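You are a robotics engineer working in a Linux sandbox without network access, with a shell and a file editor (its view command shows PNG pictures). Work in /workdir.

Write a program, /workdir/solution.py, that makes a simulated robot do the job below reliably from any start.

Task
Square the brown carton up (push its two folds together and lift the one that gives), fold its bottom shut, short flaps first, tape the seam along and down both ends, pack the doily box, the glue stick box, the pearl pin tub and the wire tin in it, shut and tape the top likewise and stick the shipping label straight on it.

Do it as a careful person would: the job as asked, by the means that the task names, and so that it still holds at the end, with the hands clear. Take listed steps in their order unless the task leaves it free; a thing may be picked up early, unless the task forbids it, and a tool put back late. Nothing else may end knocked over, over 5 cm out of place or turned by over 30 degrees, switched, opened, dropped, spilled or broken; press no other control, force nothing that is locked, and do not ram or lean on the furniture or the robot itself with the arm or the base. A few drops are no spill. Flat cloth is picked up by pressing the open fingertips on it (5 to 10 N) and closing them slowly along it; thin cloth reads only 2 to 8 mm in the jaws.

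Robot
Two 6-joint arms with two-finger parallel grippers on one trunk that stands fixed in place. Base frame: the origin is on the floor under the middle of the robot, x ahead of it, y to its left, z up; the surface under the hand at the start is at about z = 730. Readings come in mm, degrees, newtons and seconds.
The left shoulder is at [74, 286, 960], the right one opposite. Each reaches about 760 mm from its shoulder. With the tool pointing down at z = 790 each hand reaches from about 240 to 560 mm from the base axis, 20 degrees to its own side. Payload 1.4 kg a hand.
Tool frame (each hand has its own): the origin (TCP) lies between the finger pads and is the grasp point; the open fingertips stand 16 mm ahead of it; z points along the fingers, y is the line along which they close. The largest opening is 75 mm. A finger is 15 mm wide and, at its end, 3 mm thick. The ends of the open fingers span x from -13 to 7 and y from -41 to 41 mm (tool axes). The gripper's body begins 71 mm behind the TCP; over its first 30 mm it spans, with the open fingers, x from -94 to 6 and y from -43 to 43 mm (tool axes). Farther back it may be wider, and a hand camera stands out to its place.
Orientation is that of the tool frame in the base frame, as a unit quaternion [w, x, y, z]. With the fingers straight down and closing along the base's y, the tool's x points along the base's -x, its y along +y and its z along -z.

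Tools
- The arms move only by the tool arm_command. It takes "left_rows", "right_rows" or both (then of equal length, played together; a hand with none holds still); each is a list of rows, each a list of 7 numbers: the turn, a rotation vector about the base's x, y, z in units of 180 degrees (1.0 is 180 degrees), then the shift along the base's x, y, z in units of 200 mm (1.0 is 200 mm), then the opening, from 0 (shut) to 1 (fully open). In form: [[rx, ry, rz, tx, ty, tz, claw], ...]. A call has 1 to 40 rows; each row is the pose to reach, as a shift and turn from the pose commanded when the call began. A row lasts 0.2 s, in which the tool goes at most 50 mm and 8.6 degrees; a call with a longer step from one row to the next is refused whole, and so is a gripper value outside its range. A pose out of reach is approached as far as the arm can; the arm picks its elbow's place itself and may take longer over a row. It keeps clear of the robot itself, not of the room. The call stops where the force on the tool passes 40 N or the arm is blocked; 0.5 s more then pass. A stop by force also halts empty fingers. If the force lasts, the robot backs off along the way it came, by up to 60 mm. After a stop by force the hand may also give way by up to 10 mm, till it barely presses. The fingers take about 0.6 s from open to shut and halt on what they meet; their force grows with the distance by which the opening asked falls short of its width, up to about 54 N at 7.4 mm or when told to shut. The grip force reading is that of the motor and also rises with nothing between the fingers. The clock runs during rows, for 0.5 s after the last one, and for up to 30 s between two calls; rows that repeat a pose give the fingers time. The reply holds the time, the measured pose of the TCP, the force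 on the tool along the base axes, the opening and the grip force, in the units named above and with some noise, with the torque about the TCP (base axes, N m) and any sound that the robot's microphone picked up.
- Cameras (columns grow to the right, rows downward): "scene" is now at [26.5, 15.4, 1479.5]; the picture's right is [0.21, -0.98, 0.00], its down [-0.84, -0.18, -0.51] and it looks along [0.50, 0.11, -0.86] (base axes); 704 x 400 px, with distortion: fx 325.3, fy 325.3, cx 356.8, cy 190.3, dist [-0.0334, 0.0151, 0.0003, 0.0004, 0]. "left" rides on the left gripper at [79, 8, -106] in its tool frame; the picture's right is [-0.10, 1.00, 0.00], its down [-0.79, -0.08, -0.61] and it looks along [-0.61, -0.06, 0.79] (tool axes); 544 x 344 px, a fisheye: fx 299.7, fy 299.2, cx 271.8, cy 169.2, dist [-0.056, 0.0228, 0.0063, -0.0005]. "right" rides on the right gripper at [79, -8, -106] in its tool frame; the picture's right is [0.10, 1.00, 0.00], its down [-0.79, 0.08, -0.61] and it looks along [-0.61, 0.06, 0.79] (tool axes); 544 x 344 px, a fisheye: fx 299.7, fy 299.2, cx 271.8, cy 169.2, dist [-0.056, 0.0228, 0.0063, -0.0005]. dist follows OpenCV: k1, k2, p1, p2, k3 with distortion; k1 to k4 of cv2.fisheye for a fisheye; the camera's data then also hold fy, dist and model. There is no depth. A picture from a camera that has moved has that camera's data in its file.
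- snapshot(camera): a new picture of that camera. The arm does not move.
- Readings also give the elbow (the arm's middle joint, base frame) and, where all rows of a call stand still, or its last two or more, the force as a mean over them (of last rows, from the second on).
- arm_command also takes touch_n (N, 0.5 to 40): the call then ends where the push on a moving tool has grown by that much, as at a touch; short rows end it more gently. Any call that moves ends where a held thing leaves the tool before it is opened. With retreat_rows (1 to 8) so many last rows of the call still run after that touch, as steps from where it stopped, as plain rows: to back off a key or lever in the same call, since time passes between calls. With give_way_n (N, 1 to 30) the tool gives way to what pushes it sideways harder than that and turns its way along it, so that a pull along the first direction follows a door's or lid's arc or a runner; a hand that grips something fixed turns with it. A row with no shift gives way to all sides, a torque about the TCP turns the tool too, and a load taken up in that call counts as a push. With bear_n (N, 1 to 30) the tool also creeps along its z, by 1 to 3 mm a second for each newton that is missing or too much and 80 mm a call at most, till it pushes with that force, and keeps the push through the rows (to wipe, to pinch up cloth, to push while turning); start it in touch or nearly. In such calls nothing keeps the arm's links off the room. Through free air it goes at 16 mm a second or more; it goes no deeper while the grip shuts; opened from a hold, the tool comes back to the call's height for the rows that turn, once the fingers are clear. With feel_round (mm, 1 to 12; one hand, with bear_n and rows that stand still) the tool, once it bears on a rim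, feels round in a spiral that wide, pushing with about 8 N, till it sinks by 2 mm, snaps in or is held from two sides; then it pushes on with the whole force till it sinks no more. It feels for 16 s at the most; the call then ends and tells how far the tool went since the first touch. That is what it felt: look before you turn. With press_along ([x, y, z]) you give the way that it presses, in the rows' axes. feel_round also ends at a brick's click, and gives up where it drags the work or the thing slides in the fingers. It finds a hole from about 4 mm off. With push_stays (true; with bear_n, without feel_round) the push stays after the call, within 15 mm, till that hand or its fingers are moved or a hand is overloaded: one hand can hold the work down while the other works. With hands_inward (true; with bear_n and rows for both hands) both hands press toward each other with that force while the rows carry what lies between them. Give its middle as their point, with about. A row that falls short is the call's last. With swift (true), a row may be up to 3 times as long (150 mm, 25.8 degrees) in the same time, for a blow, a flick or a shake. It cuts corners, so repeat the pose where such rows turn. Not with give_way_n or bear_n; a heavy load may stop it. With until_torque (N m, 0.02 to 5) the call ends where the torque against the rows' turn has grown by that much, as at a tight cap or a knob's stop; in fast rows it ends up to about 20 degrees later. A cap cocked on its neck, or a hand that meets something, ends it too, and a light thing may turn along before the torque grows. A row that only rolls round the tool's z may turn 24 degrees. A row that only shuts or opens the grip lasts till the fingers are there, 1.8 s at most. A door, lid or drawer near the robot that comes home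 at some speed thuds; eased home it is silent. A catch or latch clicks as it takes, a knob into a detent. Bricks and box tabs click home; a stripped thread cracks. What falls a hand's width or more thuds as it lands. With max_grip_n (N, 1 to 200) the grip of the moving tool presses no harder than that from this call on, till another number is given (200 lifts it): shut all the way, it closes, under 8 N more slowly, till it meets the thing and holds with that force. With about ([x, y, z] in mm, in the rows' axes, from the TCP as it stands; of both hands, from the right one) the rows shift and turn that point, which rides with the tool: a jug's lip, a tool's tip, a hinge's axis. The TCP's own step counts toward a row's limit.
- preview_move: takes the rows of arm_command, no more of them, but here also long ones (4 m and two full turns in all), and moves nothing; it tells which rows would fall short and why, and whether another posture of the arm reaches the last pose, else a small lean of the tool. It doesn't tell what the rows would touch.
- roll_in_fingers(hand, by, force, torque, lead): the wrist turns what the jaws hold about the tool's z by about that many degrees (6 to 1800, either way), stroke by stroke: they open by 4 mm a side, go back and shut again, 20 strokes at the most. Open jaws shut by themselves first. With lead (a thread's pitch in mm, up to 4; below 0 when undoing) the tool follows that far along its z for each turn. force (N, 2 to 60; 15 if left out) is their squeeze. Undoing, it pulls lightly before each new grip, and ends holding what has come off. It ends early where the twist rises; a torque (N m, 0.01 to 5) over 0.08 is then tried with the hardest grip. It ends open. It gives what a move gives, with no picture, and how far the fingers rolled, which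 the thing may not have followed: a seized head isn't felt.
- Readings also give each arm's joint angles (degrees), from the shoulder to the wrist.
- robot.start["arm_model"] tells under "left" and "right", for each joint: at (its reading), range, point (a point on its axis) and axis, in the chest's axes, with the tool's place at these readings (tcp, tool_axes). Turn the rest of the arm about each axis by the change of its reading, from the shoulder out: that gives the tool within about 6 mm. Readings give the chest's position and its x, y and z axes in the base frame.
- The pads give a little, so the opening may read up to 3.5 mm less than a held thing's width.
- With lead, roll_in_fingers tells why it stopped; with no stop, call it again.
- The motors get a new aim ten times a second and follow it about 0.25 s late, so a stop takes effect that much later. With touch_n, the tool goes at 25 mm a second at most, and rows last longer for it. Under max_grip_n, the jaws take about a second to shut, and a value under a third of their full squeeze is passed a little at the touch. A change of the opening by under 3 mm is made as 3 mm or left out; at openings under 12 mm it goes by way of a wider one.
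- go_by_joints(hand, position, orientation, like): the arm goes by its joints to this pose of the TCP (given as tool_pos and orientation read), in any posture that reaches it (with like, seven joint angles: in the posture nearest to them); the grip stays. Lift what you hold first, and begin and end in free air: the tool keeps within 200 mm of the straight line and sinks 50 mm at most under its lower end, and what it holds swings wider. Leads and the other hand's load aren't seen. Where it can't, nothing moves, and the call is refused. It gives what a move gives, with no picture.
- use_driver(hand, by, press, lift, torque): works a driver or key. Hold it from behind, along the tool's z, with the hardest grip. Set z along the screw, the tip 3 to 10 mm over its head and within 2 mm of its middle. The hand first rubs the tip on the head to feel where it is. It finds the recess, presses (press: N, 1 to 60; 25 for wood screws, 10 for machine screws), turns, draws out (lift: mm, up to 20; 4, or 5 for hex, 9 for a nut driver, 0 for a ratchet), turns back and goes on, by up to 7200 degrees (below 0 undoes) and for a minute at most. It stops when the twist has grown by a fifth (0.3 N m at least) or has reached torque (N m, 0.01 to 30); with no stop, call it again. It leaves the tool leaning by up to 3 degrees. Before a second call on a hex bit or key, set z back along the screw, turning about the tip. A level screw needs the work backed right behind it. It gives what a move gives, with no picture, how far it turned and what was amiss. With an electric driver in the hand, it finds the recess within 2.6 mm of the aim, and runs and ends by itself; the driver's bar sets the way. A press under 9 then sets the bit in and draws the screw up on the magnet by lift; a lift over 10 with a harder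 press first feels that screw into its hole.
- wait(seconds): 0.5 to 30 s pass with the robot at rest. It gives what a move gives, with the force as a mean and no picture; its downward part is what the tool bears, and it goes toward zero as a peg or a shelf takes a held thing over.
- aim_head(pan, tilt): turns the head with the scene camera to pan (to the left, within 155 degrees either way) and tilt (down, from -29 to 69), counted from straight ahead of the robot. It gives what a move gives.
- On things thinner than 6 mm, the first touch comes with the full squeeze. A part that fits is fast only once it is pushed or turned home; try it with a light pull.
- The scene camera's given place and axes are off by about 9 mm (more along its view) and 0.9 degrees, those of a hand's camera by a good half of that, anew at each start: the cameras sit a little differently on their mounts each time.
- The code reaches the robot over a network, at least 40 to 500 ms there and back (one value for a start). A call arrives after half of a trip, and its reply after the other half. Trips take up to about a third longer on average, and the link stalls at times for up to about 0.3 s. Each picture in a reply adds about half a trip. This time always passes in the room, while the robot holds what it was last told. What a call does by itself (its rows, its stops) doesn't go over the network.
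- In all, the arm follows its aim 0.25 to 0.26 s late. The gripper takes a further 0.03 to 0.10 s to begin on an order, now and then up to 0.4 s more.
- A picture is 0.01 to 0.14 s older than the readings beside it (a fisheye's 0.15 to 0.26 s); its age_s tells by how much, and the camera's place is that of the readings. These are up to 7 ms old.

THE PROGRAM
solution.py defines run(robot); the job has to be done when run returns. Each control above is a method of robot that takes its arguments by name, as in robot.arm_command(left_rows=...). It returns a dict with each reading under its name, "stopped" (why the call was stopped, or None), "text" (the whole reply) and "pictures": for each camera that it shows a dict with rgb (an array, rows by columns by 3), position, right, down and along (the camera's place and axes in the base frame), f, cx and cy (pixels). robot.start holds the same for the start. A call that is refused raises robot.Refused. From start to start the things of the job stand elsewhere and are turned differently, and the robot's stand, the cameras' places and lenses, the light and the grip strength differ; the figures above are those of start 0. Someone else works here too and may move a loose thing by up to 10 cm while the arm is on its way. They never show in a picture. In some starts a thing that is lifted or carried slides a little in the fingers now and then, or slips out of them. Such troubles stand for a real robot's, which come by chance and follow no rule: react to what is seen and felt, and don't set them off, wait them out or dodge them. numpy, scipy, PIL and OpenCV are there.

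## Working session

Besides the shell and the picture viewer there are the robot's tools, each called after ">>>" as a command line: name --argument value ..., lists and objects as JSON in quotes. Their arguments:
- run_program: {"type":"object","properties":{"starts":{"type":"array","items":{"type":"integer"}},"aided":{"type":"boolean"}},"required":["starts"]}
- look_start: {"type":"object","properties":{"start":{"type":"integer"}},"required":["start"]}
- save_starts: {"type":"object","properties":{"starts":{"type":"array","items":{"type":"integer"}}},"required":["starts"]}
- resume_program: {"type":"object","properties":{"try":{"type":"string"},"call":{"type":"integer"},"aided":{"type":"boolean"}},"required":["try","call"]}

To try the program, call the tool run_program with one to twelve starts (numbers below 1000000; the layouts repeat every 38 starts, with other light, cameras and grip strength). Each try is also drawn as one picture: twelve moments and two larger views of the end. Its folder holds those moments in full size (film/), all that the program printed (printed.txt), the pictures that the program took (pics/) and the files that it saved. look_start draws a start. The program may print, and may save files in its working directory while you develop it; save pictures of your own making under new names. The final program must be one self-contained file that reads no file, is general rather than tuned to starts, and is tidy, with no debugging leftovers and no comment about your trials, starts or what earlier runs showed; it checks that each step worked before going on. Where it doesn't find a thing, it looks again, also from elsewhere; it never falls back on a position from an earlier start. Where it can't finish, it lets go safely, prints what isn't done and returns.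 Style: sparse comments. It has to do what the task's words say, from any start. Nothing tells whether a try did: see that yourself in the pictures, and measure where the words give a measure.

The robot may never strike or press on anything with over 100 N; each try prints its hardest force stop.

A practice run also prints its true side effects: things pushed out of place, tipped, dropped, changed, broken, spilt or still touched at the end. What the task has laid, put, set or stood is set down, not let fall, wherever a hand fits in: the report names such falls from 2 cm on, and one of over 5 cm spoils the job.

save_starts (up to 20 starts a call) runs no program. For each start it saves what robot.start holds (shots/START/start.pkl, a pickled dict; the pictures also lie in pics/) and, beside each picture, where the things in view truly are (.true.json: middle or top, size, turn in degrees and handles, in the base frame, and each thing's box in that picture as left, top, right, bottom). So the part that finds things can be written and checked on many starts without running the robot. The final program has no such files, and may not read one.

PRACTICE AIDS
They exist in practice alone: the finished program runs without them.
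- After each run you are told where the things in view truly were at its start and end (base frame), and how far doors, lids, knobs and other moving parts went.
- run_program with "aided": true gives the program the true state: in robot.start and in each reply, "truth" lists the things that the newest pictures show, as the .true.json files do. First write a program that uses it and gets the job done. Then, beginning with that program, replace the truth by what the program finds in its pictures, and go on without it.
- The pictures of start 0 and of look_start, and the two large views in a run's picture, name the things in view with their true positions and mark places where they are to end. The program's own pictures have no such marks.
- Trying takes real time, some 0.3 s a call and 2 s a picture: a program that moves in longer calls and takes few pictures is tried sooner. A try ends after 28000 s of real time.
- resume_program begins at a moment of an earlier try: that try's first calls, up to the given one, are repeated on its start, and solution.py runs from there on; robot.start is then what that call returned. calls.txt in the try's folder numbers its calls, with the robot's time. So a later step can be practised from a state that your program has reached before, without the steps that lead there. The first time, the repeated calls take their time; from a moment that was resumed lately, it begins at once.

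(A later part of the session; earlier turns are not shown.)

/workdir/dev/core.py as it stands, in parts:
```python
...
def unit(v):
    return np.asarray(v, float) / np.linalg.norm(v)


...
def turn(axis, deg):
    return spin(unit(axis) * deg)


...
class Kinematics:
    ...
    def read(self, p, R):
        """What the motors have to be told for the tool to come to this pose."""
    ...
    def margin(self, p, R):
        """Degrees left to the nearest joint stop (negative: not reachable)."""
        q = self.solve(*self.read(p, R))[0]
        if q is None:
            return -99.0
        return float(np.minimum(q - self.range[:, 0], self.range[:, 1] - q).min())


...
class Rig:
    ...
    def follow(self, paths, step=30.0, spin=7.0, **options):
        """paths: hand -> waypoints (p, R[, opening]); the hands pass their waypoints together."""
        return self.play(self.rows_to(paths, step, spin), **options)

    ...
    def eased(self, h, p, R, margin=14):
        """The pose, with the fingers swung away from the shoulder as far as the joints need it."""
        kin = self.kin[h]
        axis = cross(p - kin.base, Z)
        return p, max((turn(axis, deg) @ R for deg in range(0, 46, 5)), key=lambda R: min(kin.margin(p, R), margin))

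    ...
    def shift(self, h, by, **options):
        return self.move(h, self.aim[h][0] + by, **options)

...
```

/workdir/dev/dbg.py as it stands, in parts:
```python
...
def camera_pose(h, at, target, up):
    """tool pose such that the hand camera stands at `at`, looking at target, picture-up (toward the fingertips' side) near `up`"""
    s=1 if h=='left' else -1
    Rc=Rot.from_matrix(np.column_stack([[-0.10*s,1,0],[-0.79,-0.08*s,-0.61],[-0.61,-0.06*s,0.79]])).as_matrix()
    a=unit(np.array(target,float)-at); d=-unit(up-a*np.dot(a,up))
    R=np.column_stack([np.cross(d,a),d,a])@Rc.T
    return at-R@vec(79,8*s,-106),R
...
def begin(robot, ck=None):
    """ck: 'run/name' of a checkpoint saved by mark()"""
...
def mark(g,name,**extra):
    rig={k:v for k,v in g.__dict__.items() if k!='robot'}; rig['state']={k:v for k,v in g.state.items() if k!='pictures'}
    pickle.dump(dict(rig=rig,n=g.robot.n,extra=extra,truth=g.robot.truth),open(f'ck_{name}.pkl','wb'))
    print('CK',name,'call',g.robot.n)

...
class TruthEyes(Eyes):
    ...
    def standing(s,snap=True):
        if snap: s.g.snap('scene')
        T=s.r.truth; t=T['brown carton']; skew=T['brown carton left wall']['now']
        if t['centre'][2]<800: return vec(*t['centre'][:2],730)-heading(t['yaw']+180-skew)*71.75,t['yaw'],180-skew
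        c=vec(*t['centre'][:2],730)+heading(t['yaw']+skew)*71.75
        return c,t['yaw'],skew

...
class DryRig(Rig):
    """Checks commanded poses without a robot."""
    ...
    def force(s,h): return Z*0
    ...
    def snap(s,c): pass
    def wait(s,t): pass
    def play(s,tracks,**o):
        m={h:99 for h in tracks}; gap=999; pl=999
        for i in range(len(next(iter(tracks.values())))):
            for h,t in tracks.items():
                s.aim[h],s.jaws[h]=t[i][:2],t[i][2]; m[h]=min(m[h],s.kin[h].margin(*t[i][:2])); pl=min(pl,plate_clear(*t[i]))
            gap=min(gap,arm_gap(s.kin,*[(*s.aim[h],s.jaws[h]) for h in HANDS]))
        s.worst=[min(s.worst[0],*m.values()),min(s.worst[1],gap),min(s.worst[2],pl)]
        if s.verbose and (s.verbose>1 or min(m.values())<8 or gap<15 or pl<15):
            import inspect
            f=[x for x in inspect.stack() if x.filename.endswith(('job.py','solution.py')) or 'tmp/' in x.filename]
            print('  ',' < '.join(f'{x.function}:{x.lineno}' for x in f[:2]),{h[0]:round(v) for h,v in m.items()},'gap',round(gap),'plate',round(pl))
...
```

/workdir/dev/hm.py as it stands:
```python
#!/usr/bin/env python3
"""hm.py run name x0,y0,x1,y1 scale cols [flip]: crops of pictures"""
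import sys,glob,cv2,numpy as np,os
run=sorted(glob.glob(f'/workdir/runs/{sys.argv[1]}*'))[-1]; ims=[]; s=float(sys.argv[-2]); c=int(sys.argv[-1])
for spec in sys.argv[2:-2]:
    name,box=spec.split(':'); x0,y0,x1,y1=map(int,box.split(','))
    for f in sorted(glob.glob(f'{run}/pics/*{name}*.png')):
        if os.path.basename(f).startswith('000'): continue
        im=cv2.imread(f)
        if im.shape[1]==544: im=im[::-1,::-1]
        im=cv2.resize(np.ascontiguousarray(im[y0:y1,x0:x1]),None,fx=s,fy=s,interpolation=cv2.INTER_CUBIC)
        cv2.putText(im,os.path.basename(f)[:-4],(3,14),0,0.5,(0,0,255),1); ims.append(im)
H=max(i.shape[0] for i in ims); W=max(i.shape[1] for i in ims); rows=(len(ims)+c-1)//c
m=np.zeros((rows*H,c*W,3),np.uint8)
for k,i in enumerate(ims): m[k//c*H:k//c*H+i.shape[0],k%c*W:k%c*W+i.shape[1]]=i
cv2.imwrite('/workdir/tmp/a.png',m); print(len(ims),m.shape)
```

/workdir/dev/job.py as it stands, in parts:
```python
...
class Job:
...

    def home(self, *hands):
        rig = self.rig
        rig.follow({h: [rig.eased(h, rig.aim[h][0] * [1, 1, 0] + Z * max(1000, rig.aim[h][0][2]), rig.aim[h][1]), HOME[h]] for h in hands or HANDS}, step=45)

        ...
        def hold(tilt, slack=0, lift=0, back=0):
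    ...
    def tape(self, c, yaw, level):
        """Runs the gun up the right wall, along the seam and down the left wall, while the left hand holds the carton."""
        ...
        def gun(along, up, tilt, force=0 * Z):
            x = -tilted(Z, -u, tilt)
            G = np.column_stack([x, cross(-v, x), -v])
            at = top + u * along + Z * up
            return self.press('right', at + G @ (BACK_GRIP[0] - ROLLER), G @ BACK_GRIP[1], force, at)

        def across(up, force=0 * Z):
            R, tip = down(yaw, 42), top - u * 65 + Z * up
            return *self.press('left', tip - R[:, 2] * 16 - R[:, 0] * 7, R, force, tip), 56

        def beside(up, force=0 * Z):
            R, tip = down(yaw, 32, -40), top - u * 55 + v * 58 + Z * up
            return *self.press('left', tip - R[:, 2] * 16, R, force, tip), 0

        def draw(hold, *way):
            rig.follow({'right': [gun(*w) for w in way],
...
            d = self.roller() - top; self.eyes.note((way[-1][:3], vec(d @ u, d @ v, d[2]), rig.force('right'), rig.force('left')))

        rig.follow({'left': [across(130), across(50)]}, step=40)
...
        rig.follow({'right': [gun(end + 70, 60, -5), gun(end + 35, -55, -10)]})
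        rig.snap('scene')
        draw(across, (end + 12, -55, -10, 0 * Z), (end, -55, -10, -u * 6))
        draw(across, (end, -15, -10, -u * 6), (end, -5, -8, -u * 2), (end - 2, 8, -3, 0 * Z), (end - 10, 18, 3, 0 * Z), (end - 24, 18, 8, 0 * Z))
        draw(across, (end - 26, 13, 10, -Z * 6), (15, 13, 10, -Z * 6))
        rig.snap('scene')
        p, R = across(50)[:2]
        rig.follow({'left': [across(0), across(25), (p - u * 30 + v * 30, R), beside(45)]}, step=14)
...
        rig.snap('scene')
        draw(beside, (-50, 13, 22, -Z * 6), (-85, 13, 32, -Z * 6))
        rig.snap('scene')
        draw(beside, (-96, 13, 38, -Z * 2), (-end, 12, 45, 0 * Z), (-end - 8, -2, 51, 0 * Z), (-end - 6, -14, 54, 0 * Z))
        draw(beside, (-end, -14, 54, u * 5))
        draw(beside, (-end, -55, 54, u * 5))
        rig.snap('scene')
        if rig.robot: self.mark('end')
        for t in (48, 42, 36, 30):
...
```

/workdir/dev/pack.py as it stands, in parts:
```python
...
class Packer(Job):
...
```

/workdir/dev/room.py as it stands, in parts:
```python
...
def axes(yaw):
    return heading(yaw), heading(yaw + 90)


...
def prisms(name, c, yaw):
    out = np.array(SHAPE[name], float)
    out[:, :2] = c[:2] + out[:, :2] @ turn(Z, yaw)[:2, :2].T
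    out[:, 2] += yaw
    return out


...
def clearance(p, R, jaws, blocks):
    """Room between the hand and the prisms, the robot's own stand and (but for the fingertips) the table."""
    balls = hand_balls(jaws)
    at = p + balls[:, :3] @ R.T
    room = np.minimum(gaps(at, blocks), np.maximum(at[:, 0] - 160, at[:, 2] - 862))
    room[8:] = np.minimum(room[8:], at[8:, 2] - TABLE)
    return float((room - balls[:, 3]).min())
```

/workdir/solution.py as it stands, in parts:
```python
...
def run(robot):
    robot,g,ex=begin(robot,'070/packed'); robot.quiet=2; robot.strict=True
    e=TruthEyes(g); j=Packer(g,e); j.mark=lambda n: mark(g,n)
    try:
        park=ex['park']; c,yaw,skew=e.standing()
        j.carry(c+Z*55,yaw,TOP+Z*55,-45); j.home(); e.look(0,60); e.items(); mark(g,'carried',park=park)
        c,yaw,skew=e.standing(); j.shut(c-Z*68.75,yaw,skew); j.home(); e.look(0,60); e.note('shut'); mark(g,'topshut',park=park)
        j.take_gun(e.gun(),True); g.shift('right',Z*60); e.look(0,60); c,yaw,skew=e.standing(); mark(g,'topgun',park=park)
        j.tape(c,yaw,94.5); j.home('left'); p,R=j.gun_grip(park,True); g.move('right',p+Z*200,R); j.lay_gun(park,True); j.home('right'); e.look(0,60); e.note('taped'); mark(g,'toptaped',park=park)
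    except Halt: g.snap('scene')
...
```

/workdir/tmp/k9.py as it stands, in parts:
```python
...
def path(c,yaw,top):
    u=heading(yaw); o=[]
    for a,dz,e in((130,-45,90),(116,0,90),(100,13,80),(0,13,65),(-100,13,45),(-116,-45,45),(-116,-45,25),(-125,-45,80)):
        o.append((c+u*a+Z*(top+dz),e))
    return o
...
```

>>> resume_program --try "runs/070_start2" --call 322 --aided true

```text
start 2: the program ran to its end; ended at 663 s after 79 calls; force stops 1, the hardest at 40 N; side effects: kit carton back top is still touched; kit carton front top is still touched; kit tape gun is still touched; picture: runs/071_start2/film.png
truly, at the start (base frame, mm): brown carton middle [386.0, 0.0, 732.0], turned -88.0 degrees; doily box middle [496.0, 194.0, 746.0], turned -64.0 degrees; brown carton inside top [347.0, -1.0, 803.0], turned -88.0 degrees; glue stick box middle [346.0, 247.0, 741.0], turned -36.0 degrees; pearl pin tub middle [630.0, -142.0, 747.0], turned 127.0 degrees; wire tin middle [788.0, -315.0, 743.0], turned 159.0 degrees; shipping label middle [539.0, 330.0, 805.0], turned -91.0 degrees; doily ruffle middle [202.0, 558.0, 769.0], turned -16.0 degrees; doily ruffle middle [285.0, 574.0, 769.0], turned 31.0 degrees; doily ruffle middle [186.0, 643.0, 769.0], turned -157.0 degrees; doily ruffle middle [268.0, 659.0, 769.0], turned -110.0 degrees; ribbon bow middle [390.0, 595.0, 762.0], turned 101.0 degrees; teal tape gun middle [497.0, -400.0, 759.0], turned 16.0 degrees; pick board middle [277.0, 617.0, 743.0], turned -79.0 degrees; doily ruffle middle [351.0, 675.0, 769.0], turned -63.0 degrees; brown carton right bottom flap middle [315.0, -173.0, 734.0], turned to -0.0 degrees (shut 90.0, open 0.0)
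truly, at the end (base frame, mm): brown carton middle [482.0, -2.0, 777.0], turned -46.0 degrees; doily box middle [398.0, -48.0, 753.0], turned -46.0 degrees; brown carton inside top [431.0, -52.0, 738.0], turned -46.0 degrees; glue stick box middle [446.0, -16.0, 748.0], turned -43.0 degrees; pearl pin tub middle [421.0, -64.0, 786.0], turned 70.0 degrees; wire tin middle [381.0, -23.0, 782.0], turned 103.0 degrees; shipping label middle [539.0, 330.0, 805.0], turned -91.0 degrees; brown carton left top flap middle [388.0, -6.0, 819.0], turned to 89.5 degrees (shut 90.0, open 0.0); brown carton left wall middle [361.0, 18.0, 777.0], turned to 87.5 degrees (shut 90.0, open 0.0); teal tape gun middle [573.0, -208.0, 892.0], turned 141.0 degrees; brown carton front top flap middle [457.0, -27.0, 827.0], turned to 83.3 degrees (shut 90.0, open 0.0); brown carton back top flap middle [409.0, -82.0, 825.0], turned to 87.5 degrees (shut 90.0, open 0.0); brown carton back wall middle [384.0, -107.0, 777.0], turned to 92.5 degrees (shut 90.0, open 0.0); brown carton front bottom flap middle [457.0, -27.0, 732.0], turned to 90.0 degrees (shut 90.0, open 0.0); brown carton right top flap middle [478.0, -103.0, 819.0], turned to 90.9 degrees (shut 90.0, open 0.0); brown carton right bottom flap middle [478.0, -103.0, 735.0], turned to 89.7 degrees (shut 90.0, open 0.0)
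truly, parts that move: brown carton right bottom flap turns from 90 (shut) to 0 (open) degrees: -0 at the start, -0 to 89.9 on the way, 89.7 at the end; brown carton left top flap turns from 90 (shut) to 0 (open) degrees: 0 at the start, -2.8 to 102.9 on the way, 89.5 at the end; brown carton left wall turns from 90 (shut) to 0 (open) degrees: 87.5 at the start, 87.5 to 87.5 on the way, 87.5 at the end; brown carton front top flap turns from 90 (shut) to 0 (open) degrees: 0.6 at the start, 0.6 to 90.4 on the way, 83.3 at the end; brown carton left bottom flap turns from 90 (shut) to 0 (open) degrees: 89.9 at the start, 89.8 to 89.9 on the way, 89.8 at the end; brown carton front bottom flap turns from 90 (shut) to 0 (open) degrees: 90.2 at the start, 90 to 90.2 on the way, 90 at the end; brown carton back bottom flap turns from 90 (shut) to 0 (open) degrees: 90.1 at the start, 90 to 90.1 on the way, 90.1 at the end; brown carton back wall turns from 90 (shut) to 0 (open) degrees: 92.5 at the start, 92.5 to 92.5 on the way, 92.5 at the end
 -2.5,  2. ]))   T c[474, 2, 777] y-45 t90 bbf=90 fbf=90 lbf=90 ltf=30 lw=88 rbf=90 rtf=91
(45, array([ 7.5, -0. ,  7.8]), 7, array([-5.3,  5.3,  2.4]), array([ 3. , -2.4,  1.5]))   T c[474, 2, 777] y-45 t90 bbf=90 fbf=90 lbf=90 ltf=50 lw=88 rbf=90 rtf=91
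(92, array([12.3, -5.1,  3.8]), 19, array([-2. ,  2.7,  5.2]), array([ 0. , -0.3,  4.6]))   T c[474, 2, 777] y-45 t90 bbf=90 fbf=90 lbf=90 ltf=102 lw=88 rbf=90 rtf=91
shorts   T c[474, 2, 777] y-45 t90 bbf=90 fbf=90 lbf=90 ltf=102 lw=88 rbf=90 rtf=91
along -58.21338340796865
(28, array([-6.1, -4.9,  0.4]), -8, array([-0.8,  5.1,  6.6]), array([-5.6, -4.6,  3.4]))   T c[474, 2, 777] y-45 t90 bbf=90 btf=25 fbf=90 ftf=3 lbf=90 ltf=100 lw=88 rbf=90 rtf=91
(45, array([-1.7, -1.1, -2.6]), -10, array([0.7, 3.5, 6.6]), array([-4.2, -4. ,  4.5]))   T c[474, 2, 777] y-45 t90 bbf=90 btf=33 fbf=90 ftf=2 lbf=90 ltf=100 lw=88 rbf=90 rtf=91
(93, array([ 1.9, -0.3,  0.3]), -9, array([-3.1,  2.2,  4.6]), array([-1.2, -2.5,  9.2]))   T c[475, 2, 777] y-46 t90 bbf=90 btf=90 fbf=90 ftf=2 lbf=90 ltf=100 lw=88 rbf=90 rtf=91
('near', array([-2.2,  2.2,  4.7]), array([-0.1, -0.4, 13.1]))   T c[475, 2, 777] y-46 t90 bbf=90 btf=90 fbf=90 ftf=2 lbf=90 ltf=100 lw=88 rbf=90 rtf=91
(28, array([7.6, 8.5, 8.5]), -11, array([6.1, 2.6, 1.3]), array([-10.1,  -9.7,  17.6]))   T c[475, 3, 777] y-45 t90 bbf=90 btf=90 fbf=90 ftf=35 lbf=90 ltf=90 lw=88 rbf=90 rtf=91
(45, array([2.6, 3.4, 7.4]), -16, array([1.9, 3.6, 5.2]), array([-6.9, -8.8, 16.7]))   T c[475, 3, 777] y-45 t90 bbf=90 btf=90 fbf=90 ftf=46 lbf=90 ltf=90 lw=88 rbf=90 rtf=91
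(93, array([ 0.6, -2.1,  1.7]), -15, array([-9.1,  7. , 25.2]), array([-4.5, -4.3, 13.3]))   T c[476, 3, 777] y-45 t90 bbf=90 btf=90 fbf=90 ftf=90 lbf=90 ltf=90 lw=88 rbf=90 rtf=91
  #381 arm_  L [404.3  21.8 834.2] F[-1.  -0.4  1.9] o0.0 g43.2 R [335.6 -54.6 824.5] F[0.6 1.8 1.1] o71.8 g1.5  stopped in row 3 (right hand): the held thing left the tool; the commanded pose is now the measured one 
shut   T c[476, 3, 777] y-46 t90 bbf=90 btf=53 fbf=90 ftf=50 lbf=90 ltf=88 lw=88 rbf=90 rtf=91
CK topshut call 385
   gun [458.0, -373.0, 759.0] 63.0 0
gun grip 21.9 [-0.6  0.8  2.8]
CK topgun call 395
  #400 arm_  L [389.9   4.1 833.7] F[-3.8  4.3  8.5] o55.9 g0.5 R [ 564.5 -205.4  952.2] F[-2.3 -0.1 -4. ] o21.9 g56.3  stopped in row 2 (left hand): the force on the tool passed its limit at 40 N (the readings are from after the stop); the commanded pose is now the measured one {'stops so far': '1, the hardest at 40 N'}
```

```bash
cd /workdir; head -12 runs/071_start2/printed.txt | cut -c1-250; python3 - <<'E'
s=open('dev/job.py').read()
s=s.replace("""    def home(self, *hands):""","""    def bear(self, h, force):
        \"\"\"Raises or lowers a hand that rests on something till it presses about so hard; returns by how much.\"\"\"
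        total = 0.0
        for _ in range(6):
            self.rig.wait(0.5)
            step = float(np.clip((self.rig.force(h)[2] - force) / 3.5, -3, 4))
            print('bear', h, self.rig.force(h), total)
            if abs(step) < 0.8:
                break
            self.rig.shift(h, Z * step)
            total += step
        return total

    def home(self, *hands):""")
s=s.replace("""        def draw(hold, *way):
            rig.follow({'right': [gun(*w) for w in way],
                        'left': [hold(0, -Z * 14 - 0.8 * u * np.dot(w[3], u)) for w in way]}, step=7)""","""        def draw(hold, *way):
            rig.follow({'right': [gun(*w) for w in way],
                        'left': [hold(rest, -Z * 14 - 0.8 * u * np.dot(w[3], u)) for w in way]}, step=7)""")
s=s.replace("""        rig.follow({'left': [across(up, -Z * f) for up, f in ((35, 2), (15, 10), (0, 14), (0, 16))]}, step=8)
""","""        rig.follow({'left': [across(up, -Z * f) for up, f in ((35, 2), (15, 10), (7, 14))]}, step=8)
        rest = 7 + self.bear('left', 20)
""")
s=s.replace("""        rig.follow({'left': [beside(8), beside(0, -Z * 14)]}, step=8)
""","""        rig.follow({'left': [beside(12), beside(6, -Z * 14)]}, step=8)
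        rest = 6 + self.bear('left', 16)
""")
open('dev/job.py','w').write(s)
s=open('solution.py').read()
i=s.index("        park=ex['park']"); j=s.index("        j.tape(")
s=s[:i]+"        park=ex['park']; c,yaw,skew=e.standing()\n"+s[j:]
s=s.replace('070/packed','071/topgun')
open('solution.py','w').write(s)
E
```

```text
('clamped', array([-5.6,  6.5, -1.5]), array([ 6.9, -6.8,  0.9]), np.float64(217.79703541230415))   T c[408, 42, 777] y-48 t90 bbf=90 fbf=90 lbf=90 lw=88 rbf=90
('turned', array([-8.1,  8.7,  3.7]), array([ 3.3, -5.3,  0.6]))   T c[474, 4, 777] y-45 t90 bbf=90 fbf=90 lbf=90 lw=88 rbf=90
('down', array([-8.1,  8.7,  3.7]), array([ 3.3, -5.3,  0.6]))   T c[474, 4, 777] y-45 t90 bbf=90 fbf=90 lbf=90 lw=88 rbf=90
   carton [426.5 -49.9] -45.0 | doily -29,-22,23 y-1 t0 | glue -18,36,18 y2 t0 | pearl -1,-17,56 y-65 t0 | wire -59,-15,52 y-32 t0
CK carried call 334
(28, array([ 5.6, -2.2,  4.9]), -5, array([-0.3,  1.6, -0.1]), array([ 4.9, -3.2,  2.6]))   T c[475, -2, 777] y-48 t90 bbf=90 fbf=90 lbf=90 ltf=-2 lw=88 rbf=90 rtf=31
(45, array([3.7, 1.5, 4.6]), -7, array([-2.1,  2.2, -3.6]), array([ 4.2, -1.6,  2.3]))   T c[475, -2, 777] y-48 t90 bbf=90 fbf=90 lbf=90 ltf=-2 lw=88 rbf=90 rtf=47
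(110, array([2.6, 3.5, 2.9]), -6, array([ 0.1, -0.5,  3.1]), array([ 1.4, -0.5,  4.2]))   T c[475, -2, 777] y-48 t90 bbf=90 fbf=90 lbf=90 ltf=-3 lw=88 rbf=90 rtf=113
('pinched', 16.7)   T c[475, -2, 777] y-48 t90 bbf=90 fbf=90 lbf=90 ltf=-3 lw=88 rbf=90 rtf=161
('both', 2.7)   T c[475, -2, 777] y-48 t90 bbf=90 fbf=90 lbf=90 ltf=-3 lw=88 rbf=90 rtf=91
(28, array([4.4, 1.9, 6. ]), 2, array([-4.7,  5.7,  1.9]), array([ 0.3, -2.5,  2. ]))   T c[474, 2, 777] y-45 t90 bbf=90 fbf=90 lbf=90 ltf=30 lw=88 rbf=90 rtf=91
(45, array([ 7.5, -0. ,  7.8]), 7, array([-5.3,  5.3,  2.4]), array([ 3. , -2.4,  1.5]))   T c[474, 2, 777] y-45 t90 bbf=90 fbf=90 lbf=90 ltf=50 lw=88 rbf=90 rtf=91
```

>>> resume_program --try "runs/071_start2" --call 395 --aided true

```text
start 2: the program ran to its end; ended at 743 s after 45 calls; force stops 0; side effects: none; picture: runs/072_start2/film.png
truly, at the start (base frame, mm): brown carton middle [386.0, 0.0, 732.0], turned -88.0 degrees; doily box middle [496.0, 194.0, 746.0], turned -64.0 degrees; brown carton inside top [347.0, -1.0, 803.0], turned -88.0 degrees; glue stick box middle [346.0, 247.0, 741.0], turned -36.0 degrees; pearl pin tub middle [630.0, -142.0, 747.0], turned 127.0 degrees; wire tin middle [788.0, -315.0, 743.0], turned 159.0 degrees; shipping label middle [539.0, 330.0, 805.0], turned -91.0 degrees; doily ruffle middle [202.0, 558.0, 769.0], turned -16.0 degrees; doily ruffle middle [285.0, 574.0, 769.0], turned 31.0 degrees; doily ruffle middle [186.0, 643.0, 769.0], turned -157.0 degrees; doily ruffle middle [268.0, 659.0, 769.0], turned -110.0 degrees; ribbon bow middle [390.0, 595.0, 762.0], turned 101.0 degrees; teal tape gun middle [497.0, -400.0, 759.0], turned 16.0 degrees; pick board middle [277.0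, 617.0, 743.0], turned -79.0 degrees; doily ruffle middle [351.0, 675.0, 769.0], turned -63.0 degrees; brown carton right bottom flap middle [315.0, -173.0, 734.0], turned to -0.0 degrees (shut 90.0, open 0.0)
truly, at the end (base frame, mm): brown carton middle [477.0, 3.0, 777.0], turned -46.0 degrees; glue stick box middle [440.0, -11.0, 748.0], turned -43.0 degrees; shipping label middle [539.0, 330.0, 805.0], turned -91.0 degrees; doily ruffle middle [285.0, 574.0, 769.0], turned 31.0 degrees; doily ruffle middle [202.0, 558.0, 769.0], turned -16.0 degrees; teal tape gun middle [458.0, -372.0, 759.0], turned 63.0 degrees; ribbon bow middle [390.0, 595.0, 762.0], turned 101.0 degrees; pick board middle [277.0, 617.0, 743.0], turned -79.0 degrees; doily ruffle middle [268.0, 659.0, 769.0], turned -110.0 degrees; doily ruffle middle [186.0, 643.0, 769.0], turned -157.0 degrees; label feeder middle [565.0, 330.0, 767.0], turned -91.0 degrees; doily ruffle middle [351.0, 675.0, 769.0], turned -63.0 degrees; brown carton back wall middle [378.0, -102.0, 777.0], turned to 92.5 degrees (shut 90.0, open 0.0); brown carton back top flap middle [404.0, -77.0, 823.0], turned to 90.2 degrees (shut 90.0, open 0.0); brown carton right top flap middle [473.0, -98.0, 819.0], turned to 90.8 degrees (shut 90.0, open 0.0); brown carton right wall middle [499.0, -123.0, 777.0], turned to 87.5 degrees (shut 90.0, open 0.0)
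truly, parts that move: brown carton right bottom flap turns from 90 (shut) to 0 (open) degrees: -0 at the start, -0 to 89.8 on the way, 89.7 at the end; brown carton left top flap turns from 90 (shut) to 0 (open) degrees: 0 at the start, -2.8 to 102.9 on the way, 89.9 at the end; brown carton left wall turns from 90 (shut) to 0 (open) degrees: 87.5 at the start, 87.5 to 87.5 on the way, 87.5 at the end; brown carton right wall turns from 90 (shut) to 0 (open) degrees: 87.5 at the start, 87.5 to 87.5 on the way, 87.5 at the end; brown carton right top flap turns from 90 (shut) to 0 (open) degrees: -1.5 at the start, -1.5 to 161.9 on the way, 90.8 at the end; brown carton left bottom flap turns from 90 (shut) to 0 (open) degrees: 89.8 at the start, 89.7 to 89.8 on the way, 89.7 at the end; brown carton back wall turns from 90 (shut) to 0 (open) degrees: 92.5 at the start, 92.5 to 92.5 on the way, 92.5 at the end; brown carton front bottom flap turns from 90 (shut) to 0 (open) degrees: 90.2 at the start, 90 to 90.2 on the way, 90 at the end
ray([-3.2,  5.9, 22.1]))   T c[477, 3, 777] y-46 t90 bbf=90 btf=90 fbf=90 ftf=90 lbf=90 ltf=90 lw=88 rbf=90 rtf=91
bear left [ 1.7  4.  23. ] 0.0
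bear left [ 2.4  3.4 21.6] 1.9942857142857144
bear left [ 2.3  2.4 18.5] 3.6000000000000005
  #414 HEARD rip, rip, rip
((-85, 13, 32), array([-83.7,  -3. ,   8.4]), array([ 1.6, -1.1,  2.9]), array([ 1.9,  1.7, 18.5]))   T c[477, 3, 777] y-46 t90 bbf=90 btf=90 fbf=90 ftf=90 lbf=90 ltf=90 lw=88 rbf=90 rtf=91
((-122.5, -14, 54), array([-121.5,    1.4,  -14.5]), array([ 0.6, -0.1, -2.9]), array([ 1.3,  2.8, 18.5]))   T c[477, 3, 777] y-46 t90 bbf=90 btf=90 fbf=90 ftf=90 lbf=90 ltf=90 lw=88 rbf=90 rtf=91
  #417 HEARD rip
((-116.5, -14, 54), array([-110.5,   -3.9,  -12.3]), array([-5.4,  5.6, -3. ]), array([ 2.7,  0.3, 18.1]))   T c[477, 3, 777] y-46 t90 bbf=90 btf=90 fbf=90 ftf=90 lbf=90 ltf=90 lw=88 rbf=90 rtf=91
  #418 HEARD rip, snap, rip
((-116.5, -55, 54), array([-111.2,   -3.8,  -51.1]), array([-3.9,  3.8, -2.4]), array([ 2.9, -0.6, 18.8]))   T c[477, 3, 777] y-46 t90 bbf=90 btf=90 fbf=90 ftf=90 lbf=90 ltf=90 lw=88 rbf=90 rtf=91
CK end call 419
((-116.5, -55, 48), array([-111.4,   -2. ,  -52.3]), array([-4.2,  5.2, -4.9]), array([ 2.3, -0.3, 19.3]))   T c[477, 3, 777] y-46 t90 bbf=90 btf=90 fbf=90 ftf=90 lbf=90 ltf=90 lw=88 rbf=90 rtf=91
  #421 HEARD snap
((-116.5, -55, 42), array([-110.5,   -1.1,  -52.8]), array([-5.2,  5.8, -6.2]), array([ 4.3,  0.1, 18.4]))   T c[477, 3, 777] y-46 t90 bbf=90 btf=90 fbf=90 ftf=90 lbf=90 ltf=90 lw=88 rbf=90 rtf=91
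((-116.5, -55, 36), array([-111.7,   -0.8,  -51.9]), array([-4.7,  6.3, -6. ]), array([ 2.4,  0. , 20.3]))   T c[477, 3, 777] y-46 t90 bbf=90 btf=90 fbf=90 ftf=90 lbf=90 ltf=90 lw=88 rbf=90 rtf=91
((-116.5, -55, 30), array([-114.2,    0.3,  -52.6]), array([-3.2,  4.5, -3.1]), array([ 2.3,  1.1, 19.7]))   T c[477, 3, 777] y-46 t90 bbf=90 btf=90 fbf=90 ftf=90 lbf=90 ltf=90 lw=88 rbf=90 rtf=91
((-151.5, -55, 30), array([-150.6,    1.3,  -55.4]), array([ 0.7,  1.4, -3.9]), array([ 2. ,  2. , 19.5]))   T c[477, 3, 777] y-46 t90 bbf=90 btf=90 fbf=90 ftf=90 lbf=90 ltf=90 lw=88 rbf=90 rtf=91
((-156.5, 45, 25), array([-151.9,   -8.8,   38.6]), array([-0.4,  0.3, -8.5]), array([ 1.8,  2.1, 19.4]))   T c[477, 3, 777] y-46 t90 bbf=90 btf=90 fbf=90 ftf=90 lbf=90 ltf=90 lw=88 rbf=90 rtf=91
gun hang [0.7 0.8 1. ] [-0.2 -0.4  0.2] [ 0.5 -0.8 -3.8] [-0.3, 0.09, -0.02]
taped   T c[477, 3, 777] y-46 t90 bbf=90 btf=90 fbf=90 ftf=90 lbf=90 ltf=90 lw=88 rbf=90 rtf=91
CK toptaped call 440
```

```bash
cd /workdir; head -22 runs/072_start2/printed.txt | cut -c1-150; python3 dev/hm.py 072 scene:250,80,500,290 1.7 4; ls runs/072_start2/film
```

```text
bear left [-4.6  6.1 22.1] 0.0
  #402 HEARD rip
((116.5, -55, -10), array([106.7,  -0.1, -53.2]), array([ 9. , -5.8, -4.2]), array([-6.6,  7.7, 19.9]))   T c[477, 3, 777] y-46 t90 bbf=90 btf=90 fbf=
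  #403 HEARD snap, rip
((92.5, 18, 8), array([89.4, -1.3, 18.1]), array([ 1.1, -0.1, -3.8]), array([-3.7,  4.8, 22.5]))   T c[477, 3, 777] y-46 t90 bbf=90 btf=90 fbf=90 ftf=
  #404 HEARD rip, rip
((15, 13, 10), array([19.3, -3.7,  7.3]), array([ 2.1, -1. ,  2.3]), array([-3.2,  5.9, 22.1]))   T c[477, 3, 777] y-46 t90 bbf=90 btf=90 fbf=90 ftf=9
bear left [ 1.7  4.  23. ] 0.0
bear left [ 2.4  3.4 21.6] 1.9942857142857144
bear left [ 2.3  2.4 18.5] 3.6000000000000005
  #414 HEARD rip, rip, rip
((-85, 13, 32), array([-83.7,  -3. ,   8.4]), array([ 1.6, -1.1,  2.9]), array([ 1.9,  1.7, 18.5]))   T c[477, 3, 777] y-46 t90 bbf=90 btf=90 fbf=90 f
((-122.5, -14, 54), array([-121.5,    1.4,  -14.5]), array([ 0.6, -0.1, -2.9]), array([ 1.3,  2.8, 18.5]))   T c[477, 3, 777] y-46 t90 bbf=90 btf=90 f
  #417 HEARD rip
((-116.5, -14, 54), array([-110.5,   -3.9,  -12.3]), array([-5.4,  5.6, -3. ]), array([ 2.7,  0.3, 18.1]))   T c[477, 3, 777] y-46 t90 bbf=90 btf=90 f
  #418 HEARD rip, snap, rip
((-116.5, -55, 54), array([-111.2,   -3.8,  -51.1]), array([-3.9,  3.8, -2.4]), array([ 2.9, -0.6, 18.8]))   T c[477, 3, 777] y-46 t90 bbf=90 btf=90 f
CK end call 419
((-116.5, -55, 48), array([-111.4,   -2. ,  -52.3]), array([-4.2,  5.2, -4.9]), array([ 2.3, -0.3, 19.3]))   T c[477, 3, 777] y-46 t90 bbf=90 btf=90 f
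  #421 HEARD snap
((-116.5, -55, 42), array([-110.5,   -1.1,  -52.8]), array([-5.2,  5.8, -6.2]), array([ 4.3,  0.1, 18.4]))   T c[477, 3, 777] y-46 t90 bbf=90 btf=90 f
((-116.5, -55, 36), array([-111.7,   -0.8,  -51.9]), array([-4.7,  6.3, -6. ]), array([ 2.4,  0. , 20.3]))   T c[477, 3, 777] y-46 t90 bbf=90 btf=90 f
10 (1071, 1700, 3)
00_545s.png
01_575s.png
02_641s.png
03_648s.png
04_649s.png
05_663s.png
06_688s.png
07_694s.png
08_702s.png
09_710s.png
10_743s.png
11_743s.png
```

View /workdir/tmp/a.png

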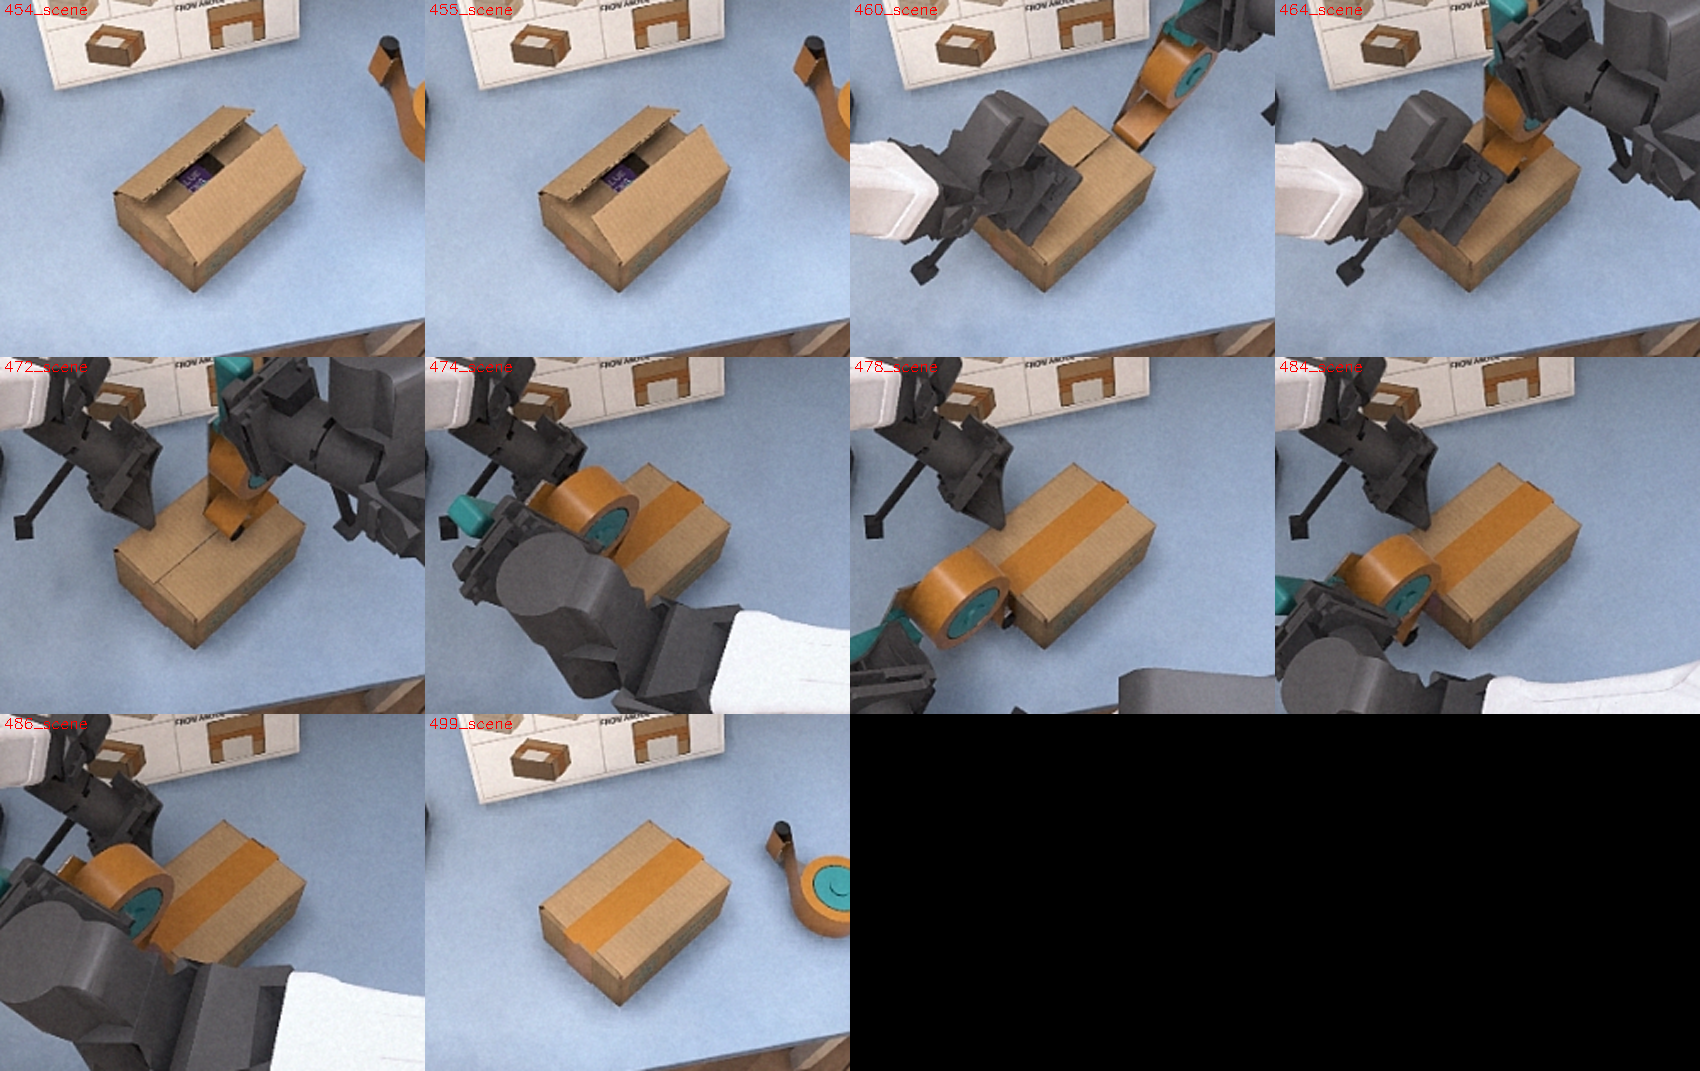

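View /workdir/runs/072_start2/film.png

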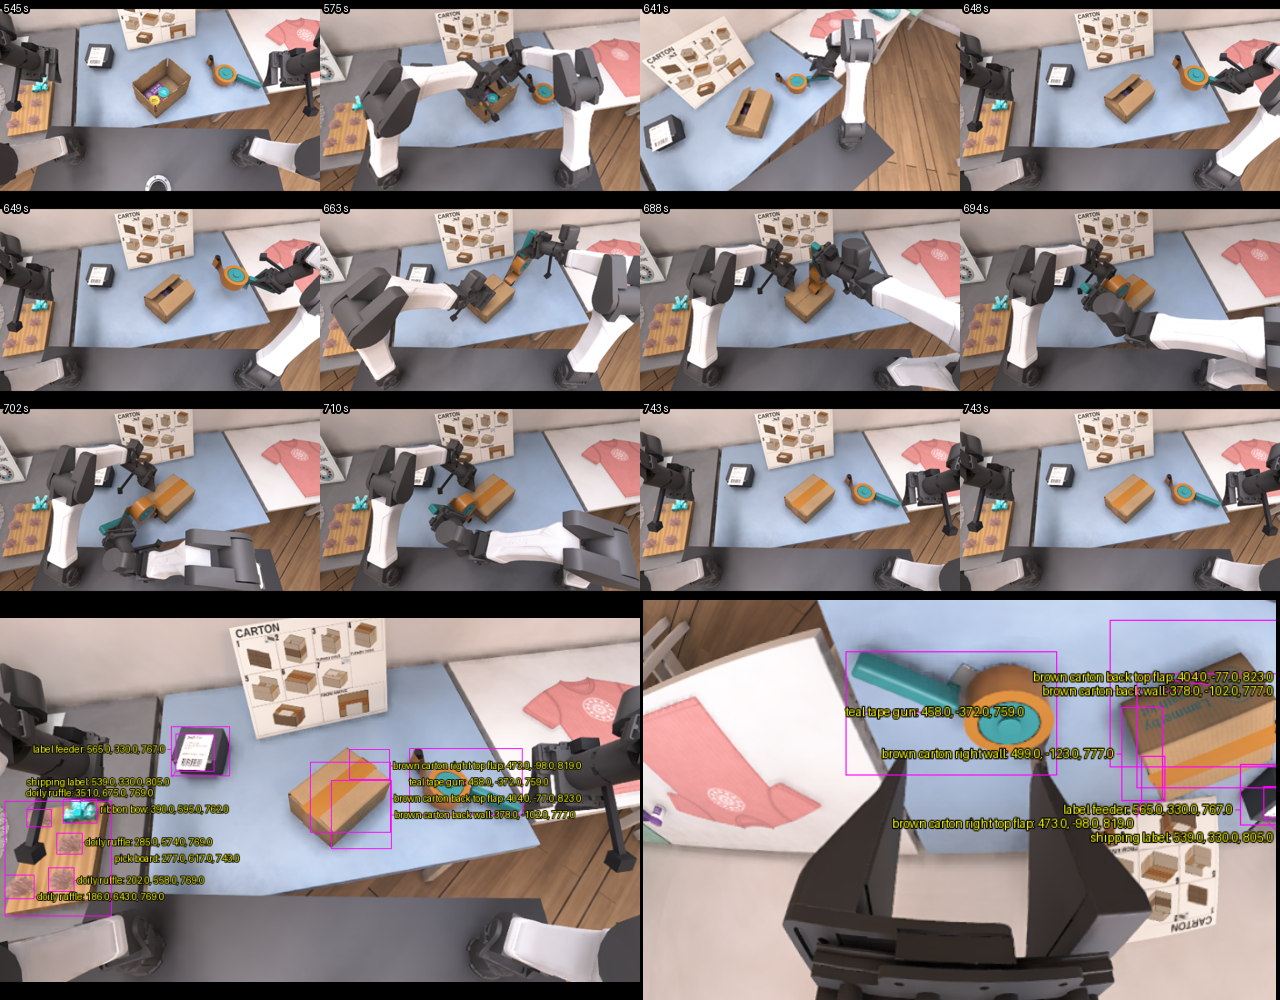

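```bash
cd /workdir; grep -h HEARD runs/065_start2/printed.txt; cat > solution.py <<'E'
import sys; sys.path.insert(0,'/workdir/dev'); sys.path.insert(0,'/workdir/tmp')
from dbg import *
from pack import *
def views(c,yaw,lab):
    u,v=axes(yaw)
    V=[('left',camera_pose('left',c-u*215+Z*110+v*20,c-u*103+Z*45,Z*-1)),('right',camera_pose('right',c+u*200+Z*130-v*60,c+u*103+Z*45,v)),
       ('left',camera_pose('left',lab+vec(-190,0,120),lab+vec(-30,0,60),Z)),('left',camera_pose('left',lab+vec(-110,-130,130),lab+vec(-30,0,60),Z))]
    return V
def best(g,h,at,target):
    o=[]
    for a in range(0,360,15):
        d=unit(target-at); up=turn(d,a)@unit(Z-d*d[2]); p,R=camera_pose(h,at,target,up)
        o.append((min(g.kin[h].margin(p,R),clearance(p,R,75,B)),a,p,R))
    m=max(o,key=lambda x:x[0]); print(m[:3]); return m[2:] if m[0]>8 else None
c,yaw,lab=vec(427,-49,730),-46,vec(539,330,730); u,v=axes(yaw)
B=np.vstack([prisms(CARTON,c,yaw)*[1,1,1,1,1,1,0.6],prisms(LABEL,lab,-91),prisms(GUN,vec(458,-372,0),63)])
V=[('left',c-u*215+Z*110+v*20,c-u*103+Z*45),('right',c+u*200+Z*130-v*60,c+u*103+Z*45),('left',lab+vec(-190,0,110),lab+vec(-30,0,60)),('left',lab+vec(-100,-130,110),lab+vec(-30,0,60))]
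def run(robot):
    robot,g,ex=begin(robot,'072/toptaped'); robot.quiet=2; robot.strict=True
    e=TruthEyes(g); j=Packer(g,e); j.mark=lambda n: mark(g,n)
    try:
        for h,at,t in V:
            w=best(g,h,at,t)
            if w: g.follow({h:[g.eased(h,w[0]+Z*100,w[1]),w]},step=45); g.snap(h); j.home(h)
    except Halt: g.snap('scene')
if __name__=='__main__':
    g=DryRig(verbose=1)
    for h,at,t in V: best(g,h,at,t)
E
python3 solution.py
```

```text
  #168 HEARD rip
  #169 HEARD rip, rip, rip
  #174 HEARD rip, rip, rip
  #176 HEARD rip
  #177 HEARD rip
  #178 HEARD rip
  #180 HEARD snap
(-28.064982424861384, 165, array([355.1,  24.5, 772.7]))
(-21.122465817165605, 105, array([ 502.1, -130.8,  780.3]))
(4.629529523382168, 105, array([475.3, 328.1, 800.2]))
(-2.4829352138942937, 135, array([499.6, 309.4, 796.3]))
```

```bash
cd /workdir; python3 - <<'E'
s=open('solution.py').read()
s=s.replace("V=[('left',c-u*215+Z*110+v*20,c-u*103+Z*45),('right',c+u*200+Z*130-v*60,c+u*103+Z*45),('left',lab+vec(-190,0,110),lab+vec(-30,0,60)),('left',lab+vec(-100,-130,110),lab+vec(-30,0,60))]",
"V=[('left',c-u*235+Z*135+v*20,c-u*143+Z*45),('right',c+u*200+Z*170-v*90,c+u*133+Z*45),('left',lab+vec(-225,0,120),lab+vec(-30,0,60)),('left',lab+vec(-150,-150,120),lab+vec(-30,0,60))]")
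open('solution.py','w').write(s)
E
python3 solution.py
```

```text
(-3.8980580336897788, 255, array([329.8,  53.9, 773. ]))
(-5.085462131746127, 195, array([ 514.7, -169.3,  800.2]))
(32.50802613287533, 255, array([440.4, 331.8, 810.4]))
(21.43221267472868, 120, array([469.2, 277.4, 809.7]))
```

```bash
cd /workdir; python3 - <<'E'
s=open('solution.py').read()
s=s.replace("c-u*235+Z*135+v*20,c-u*143+Z*45","c-u*245+Z*165+v*60,c-u*133+Z*65").replace("c+u*200+Z*170-v*90,c+u*133+Z*45","c+u*215+Z*170-v*120,c+u*133+Z*55")
open('solution.py','w').write(s)
E
python3 solution.py
```

```text
(14.133516214408317, 120, array([326.5,  68.8, 812.5]))
(7.317702435207565, 105, array([ 512.7, -186.1,  817.3]))
(32.50802613287533, 255, array([440.4, 331.8, 810.4]))
(21.43221267472868, 120, array([469.2, 277.4, 809.7]))
```

>>> resume_program --try "runs/072_start2" --call 440 --aided true

```text
start 2: the program ran to its end; ended at 770 s after 12 calls; force stops 0; side effects: none; picture: runs/073_start2/film.png
truly, at the start (base frame, mm): brown carton middle [386.0, 0.0, 732.0], turned -88.0 degrees; doily box middle [496.0, 194.0, 746.0], turned -64.0 degrees; brown carton inside top [347.0, -1.0, 803.0], turned -88.0 degrees; glue stick box middle [346.0, 247.0, 741.0], turned -36.0 degrees; pearl pin tub middle [630.0, -142.0, 747.0], turned 127.0 degrees; wire tin middle [788.0, -315.0, 743.0], turned 159.0 degrees; shipping label middle [539.0, 330.0, 805.0], turned -91.0 degrees; doily ruffle middle [202.0, 558.0, 769.0], turned -16.0 degrees; doily ruffle middle [285.0, 574.0, 769.0], turned 31.0 degrees; doily ruffle middle [186.0, 643.0, 769.0], turned -157.0 degrees; doily ruffle middle [268.0, 659.0, 769.0], turned -110.0 degrees; ribbon bow middle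 [390.0, 595.0, 762.0], turned 101.0 degrees; teal tape gun middle [497.0, -400.0, 759.0], turned 16.0 degrees; pick board middle [277.0, 617.0, 743.0], turned -79.0 degrees; doily ruffle middle [351.0, 675.0, 769.0], turned -63.0 degrees; brown carton right bottom flap middle [315.0, -173.0, 734.0], turned to -0.0 degrees (shut 90.0, open 0.0)
truly, at the end (base frame, mm): shipping label middle [539.0, 330.0, 805.0], turned -91.0 degrees; doily ruffle middle [285.0, 574.0, 769.0], turned 31.0 degrees; doily ruffle middle [202.0, 558.0, 769.0], turned -16.0 degrees; teal tape gun middle [458.0, -372.0, 759.0], turned 63.0 degrees; ribbon bow middle [390.0, 595.0, 762.0], turned 101.0 degrees; pick board middle [277.0, 617.0, 743.0], turned -79.0 degrees; doily ruffle middle [268.0, 659.0, 769.0], turned -110.0 degrees; doily ruffle middle [186.0, 643.0, 769.0], turned -157.0 degrees; label feeder middle [565.0, 330.0, 767.0], turned -91.0 degrees; doily ruffle middle [351.0, 675.0, 769.0], turned -63.0 degrees; brown carton back wall middle [378.0, -102.0, 777.0], turned to 92.5 degrees (shut 90.0, open 0.0); brown carton back top flap middle [404.0, -77.0, 823.0], turned to 90.2 degrees (shut 90.0, open 0.0); brown carton right top flap middle [473.0, -98.0, 819.0], turned to 90.8 degrees (shut 90.0, open 0.0); brown carton right wall middle [499.0, -123.0, 777.0], turned to 87.5 degrees (shut 90.0, open 0.0); brown carton left wall middle [356.0, 23.0, 777.0], turned to 87.5 degrees (shut 90.0, open 0.0); brown carton left top flap middle [382.0, -2.0, 819.0], turned to 89.9 degrees (shut 90.0, open 0.0)
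truly, parts that move: brown carton right bottom flap turns from 90 (shut) to 0 (open) degrees: -0 at the start, -0 to 89.7 on the way, 89.7 at the end; brown carton right wall turns from 90 (shut) to 0 (open) degrees: 87.5 at the start, 87.5 to 87.5 on the way, 87.5 at the end; brown carton right top flap turns from 90 (shut) to 0 (open) degrees: 90.9 at the start, 90.8 to 90.9 on the way, 90.8 at the end; brown carton back top flap turns from 90 (shut) to 0 (open) degrees: 53.1 at the start, 53.1 to 90.4 on the way, 90.2 at the end; brown carton back wall turns from 90 (shut) to 0 (open) degrees: 92.5 at the start, 92.5 to 92.5 on the way, 92.5 at the end; brown carton left top flap turns from 90 (shut) to 0 (open) degrees: 88.5 at the start, 88.5 to 90.1 on the way, 89.9 at the end; brown carton front top flap turns from 90 (shut) to 0 (open) degrees: 50.3 at the start, 50.3 to 90.3 on the way, 90.3 at the end; brown carton left wall turns from 90 (shut) to 0 (open) degrees: 87.5 at the start, 87.5 to 87.5 on the way, 87.5 at the end
(14.133516214408317, 120, array([326.5,  68.8, 812.5]))
(7.317702435207565, 105, array([ 512.7, -186.1,  817.3]))
(32.50802613287533, 255, array([440.4, 331.8, 810.4]))
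(21.43221267472868, 120, array([469.2, 277.4, 809.7]))
```

```bash
cd /workdir; python3 dev/hm.py 073 left:60,20,500,344 2 2
```

```text
3 (1296, 1760, 3)
```

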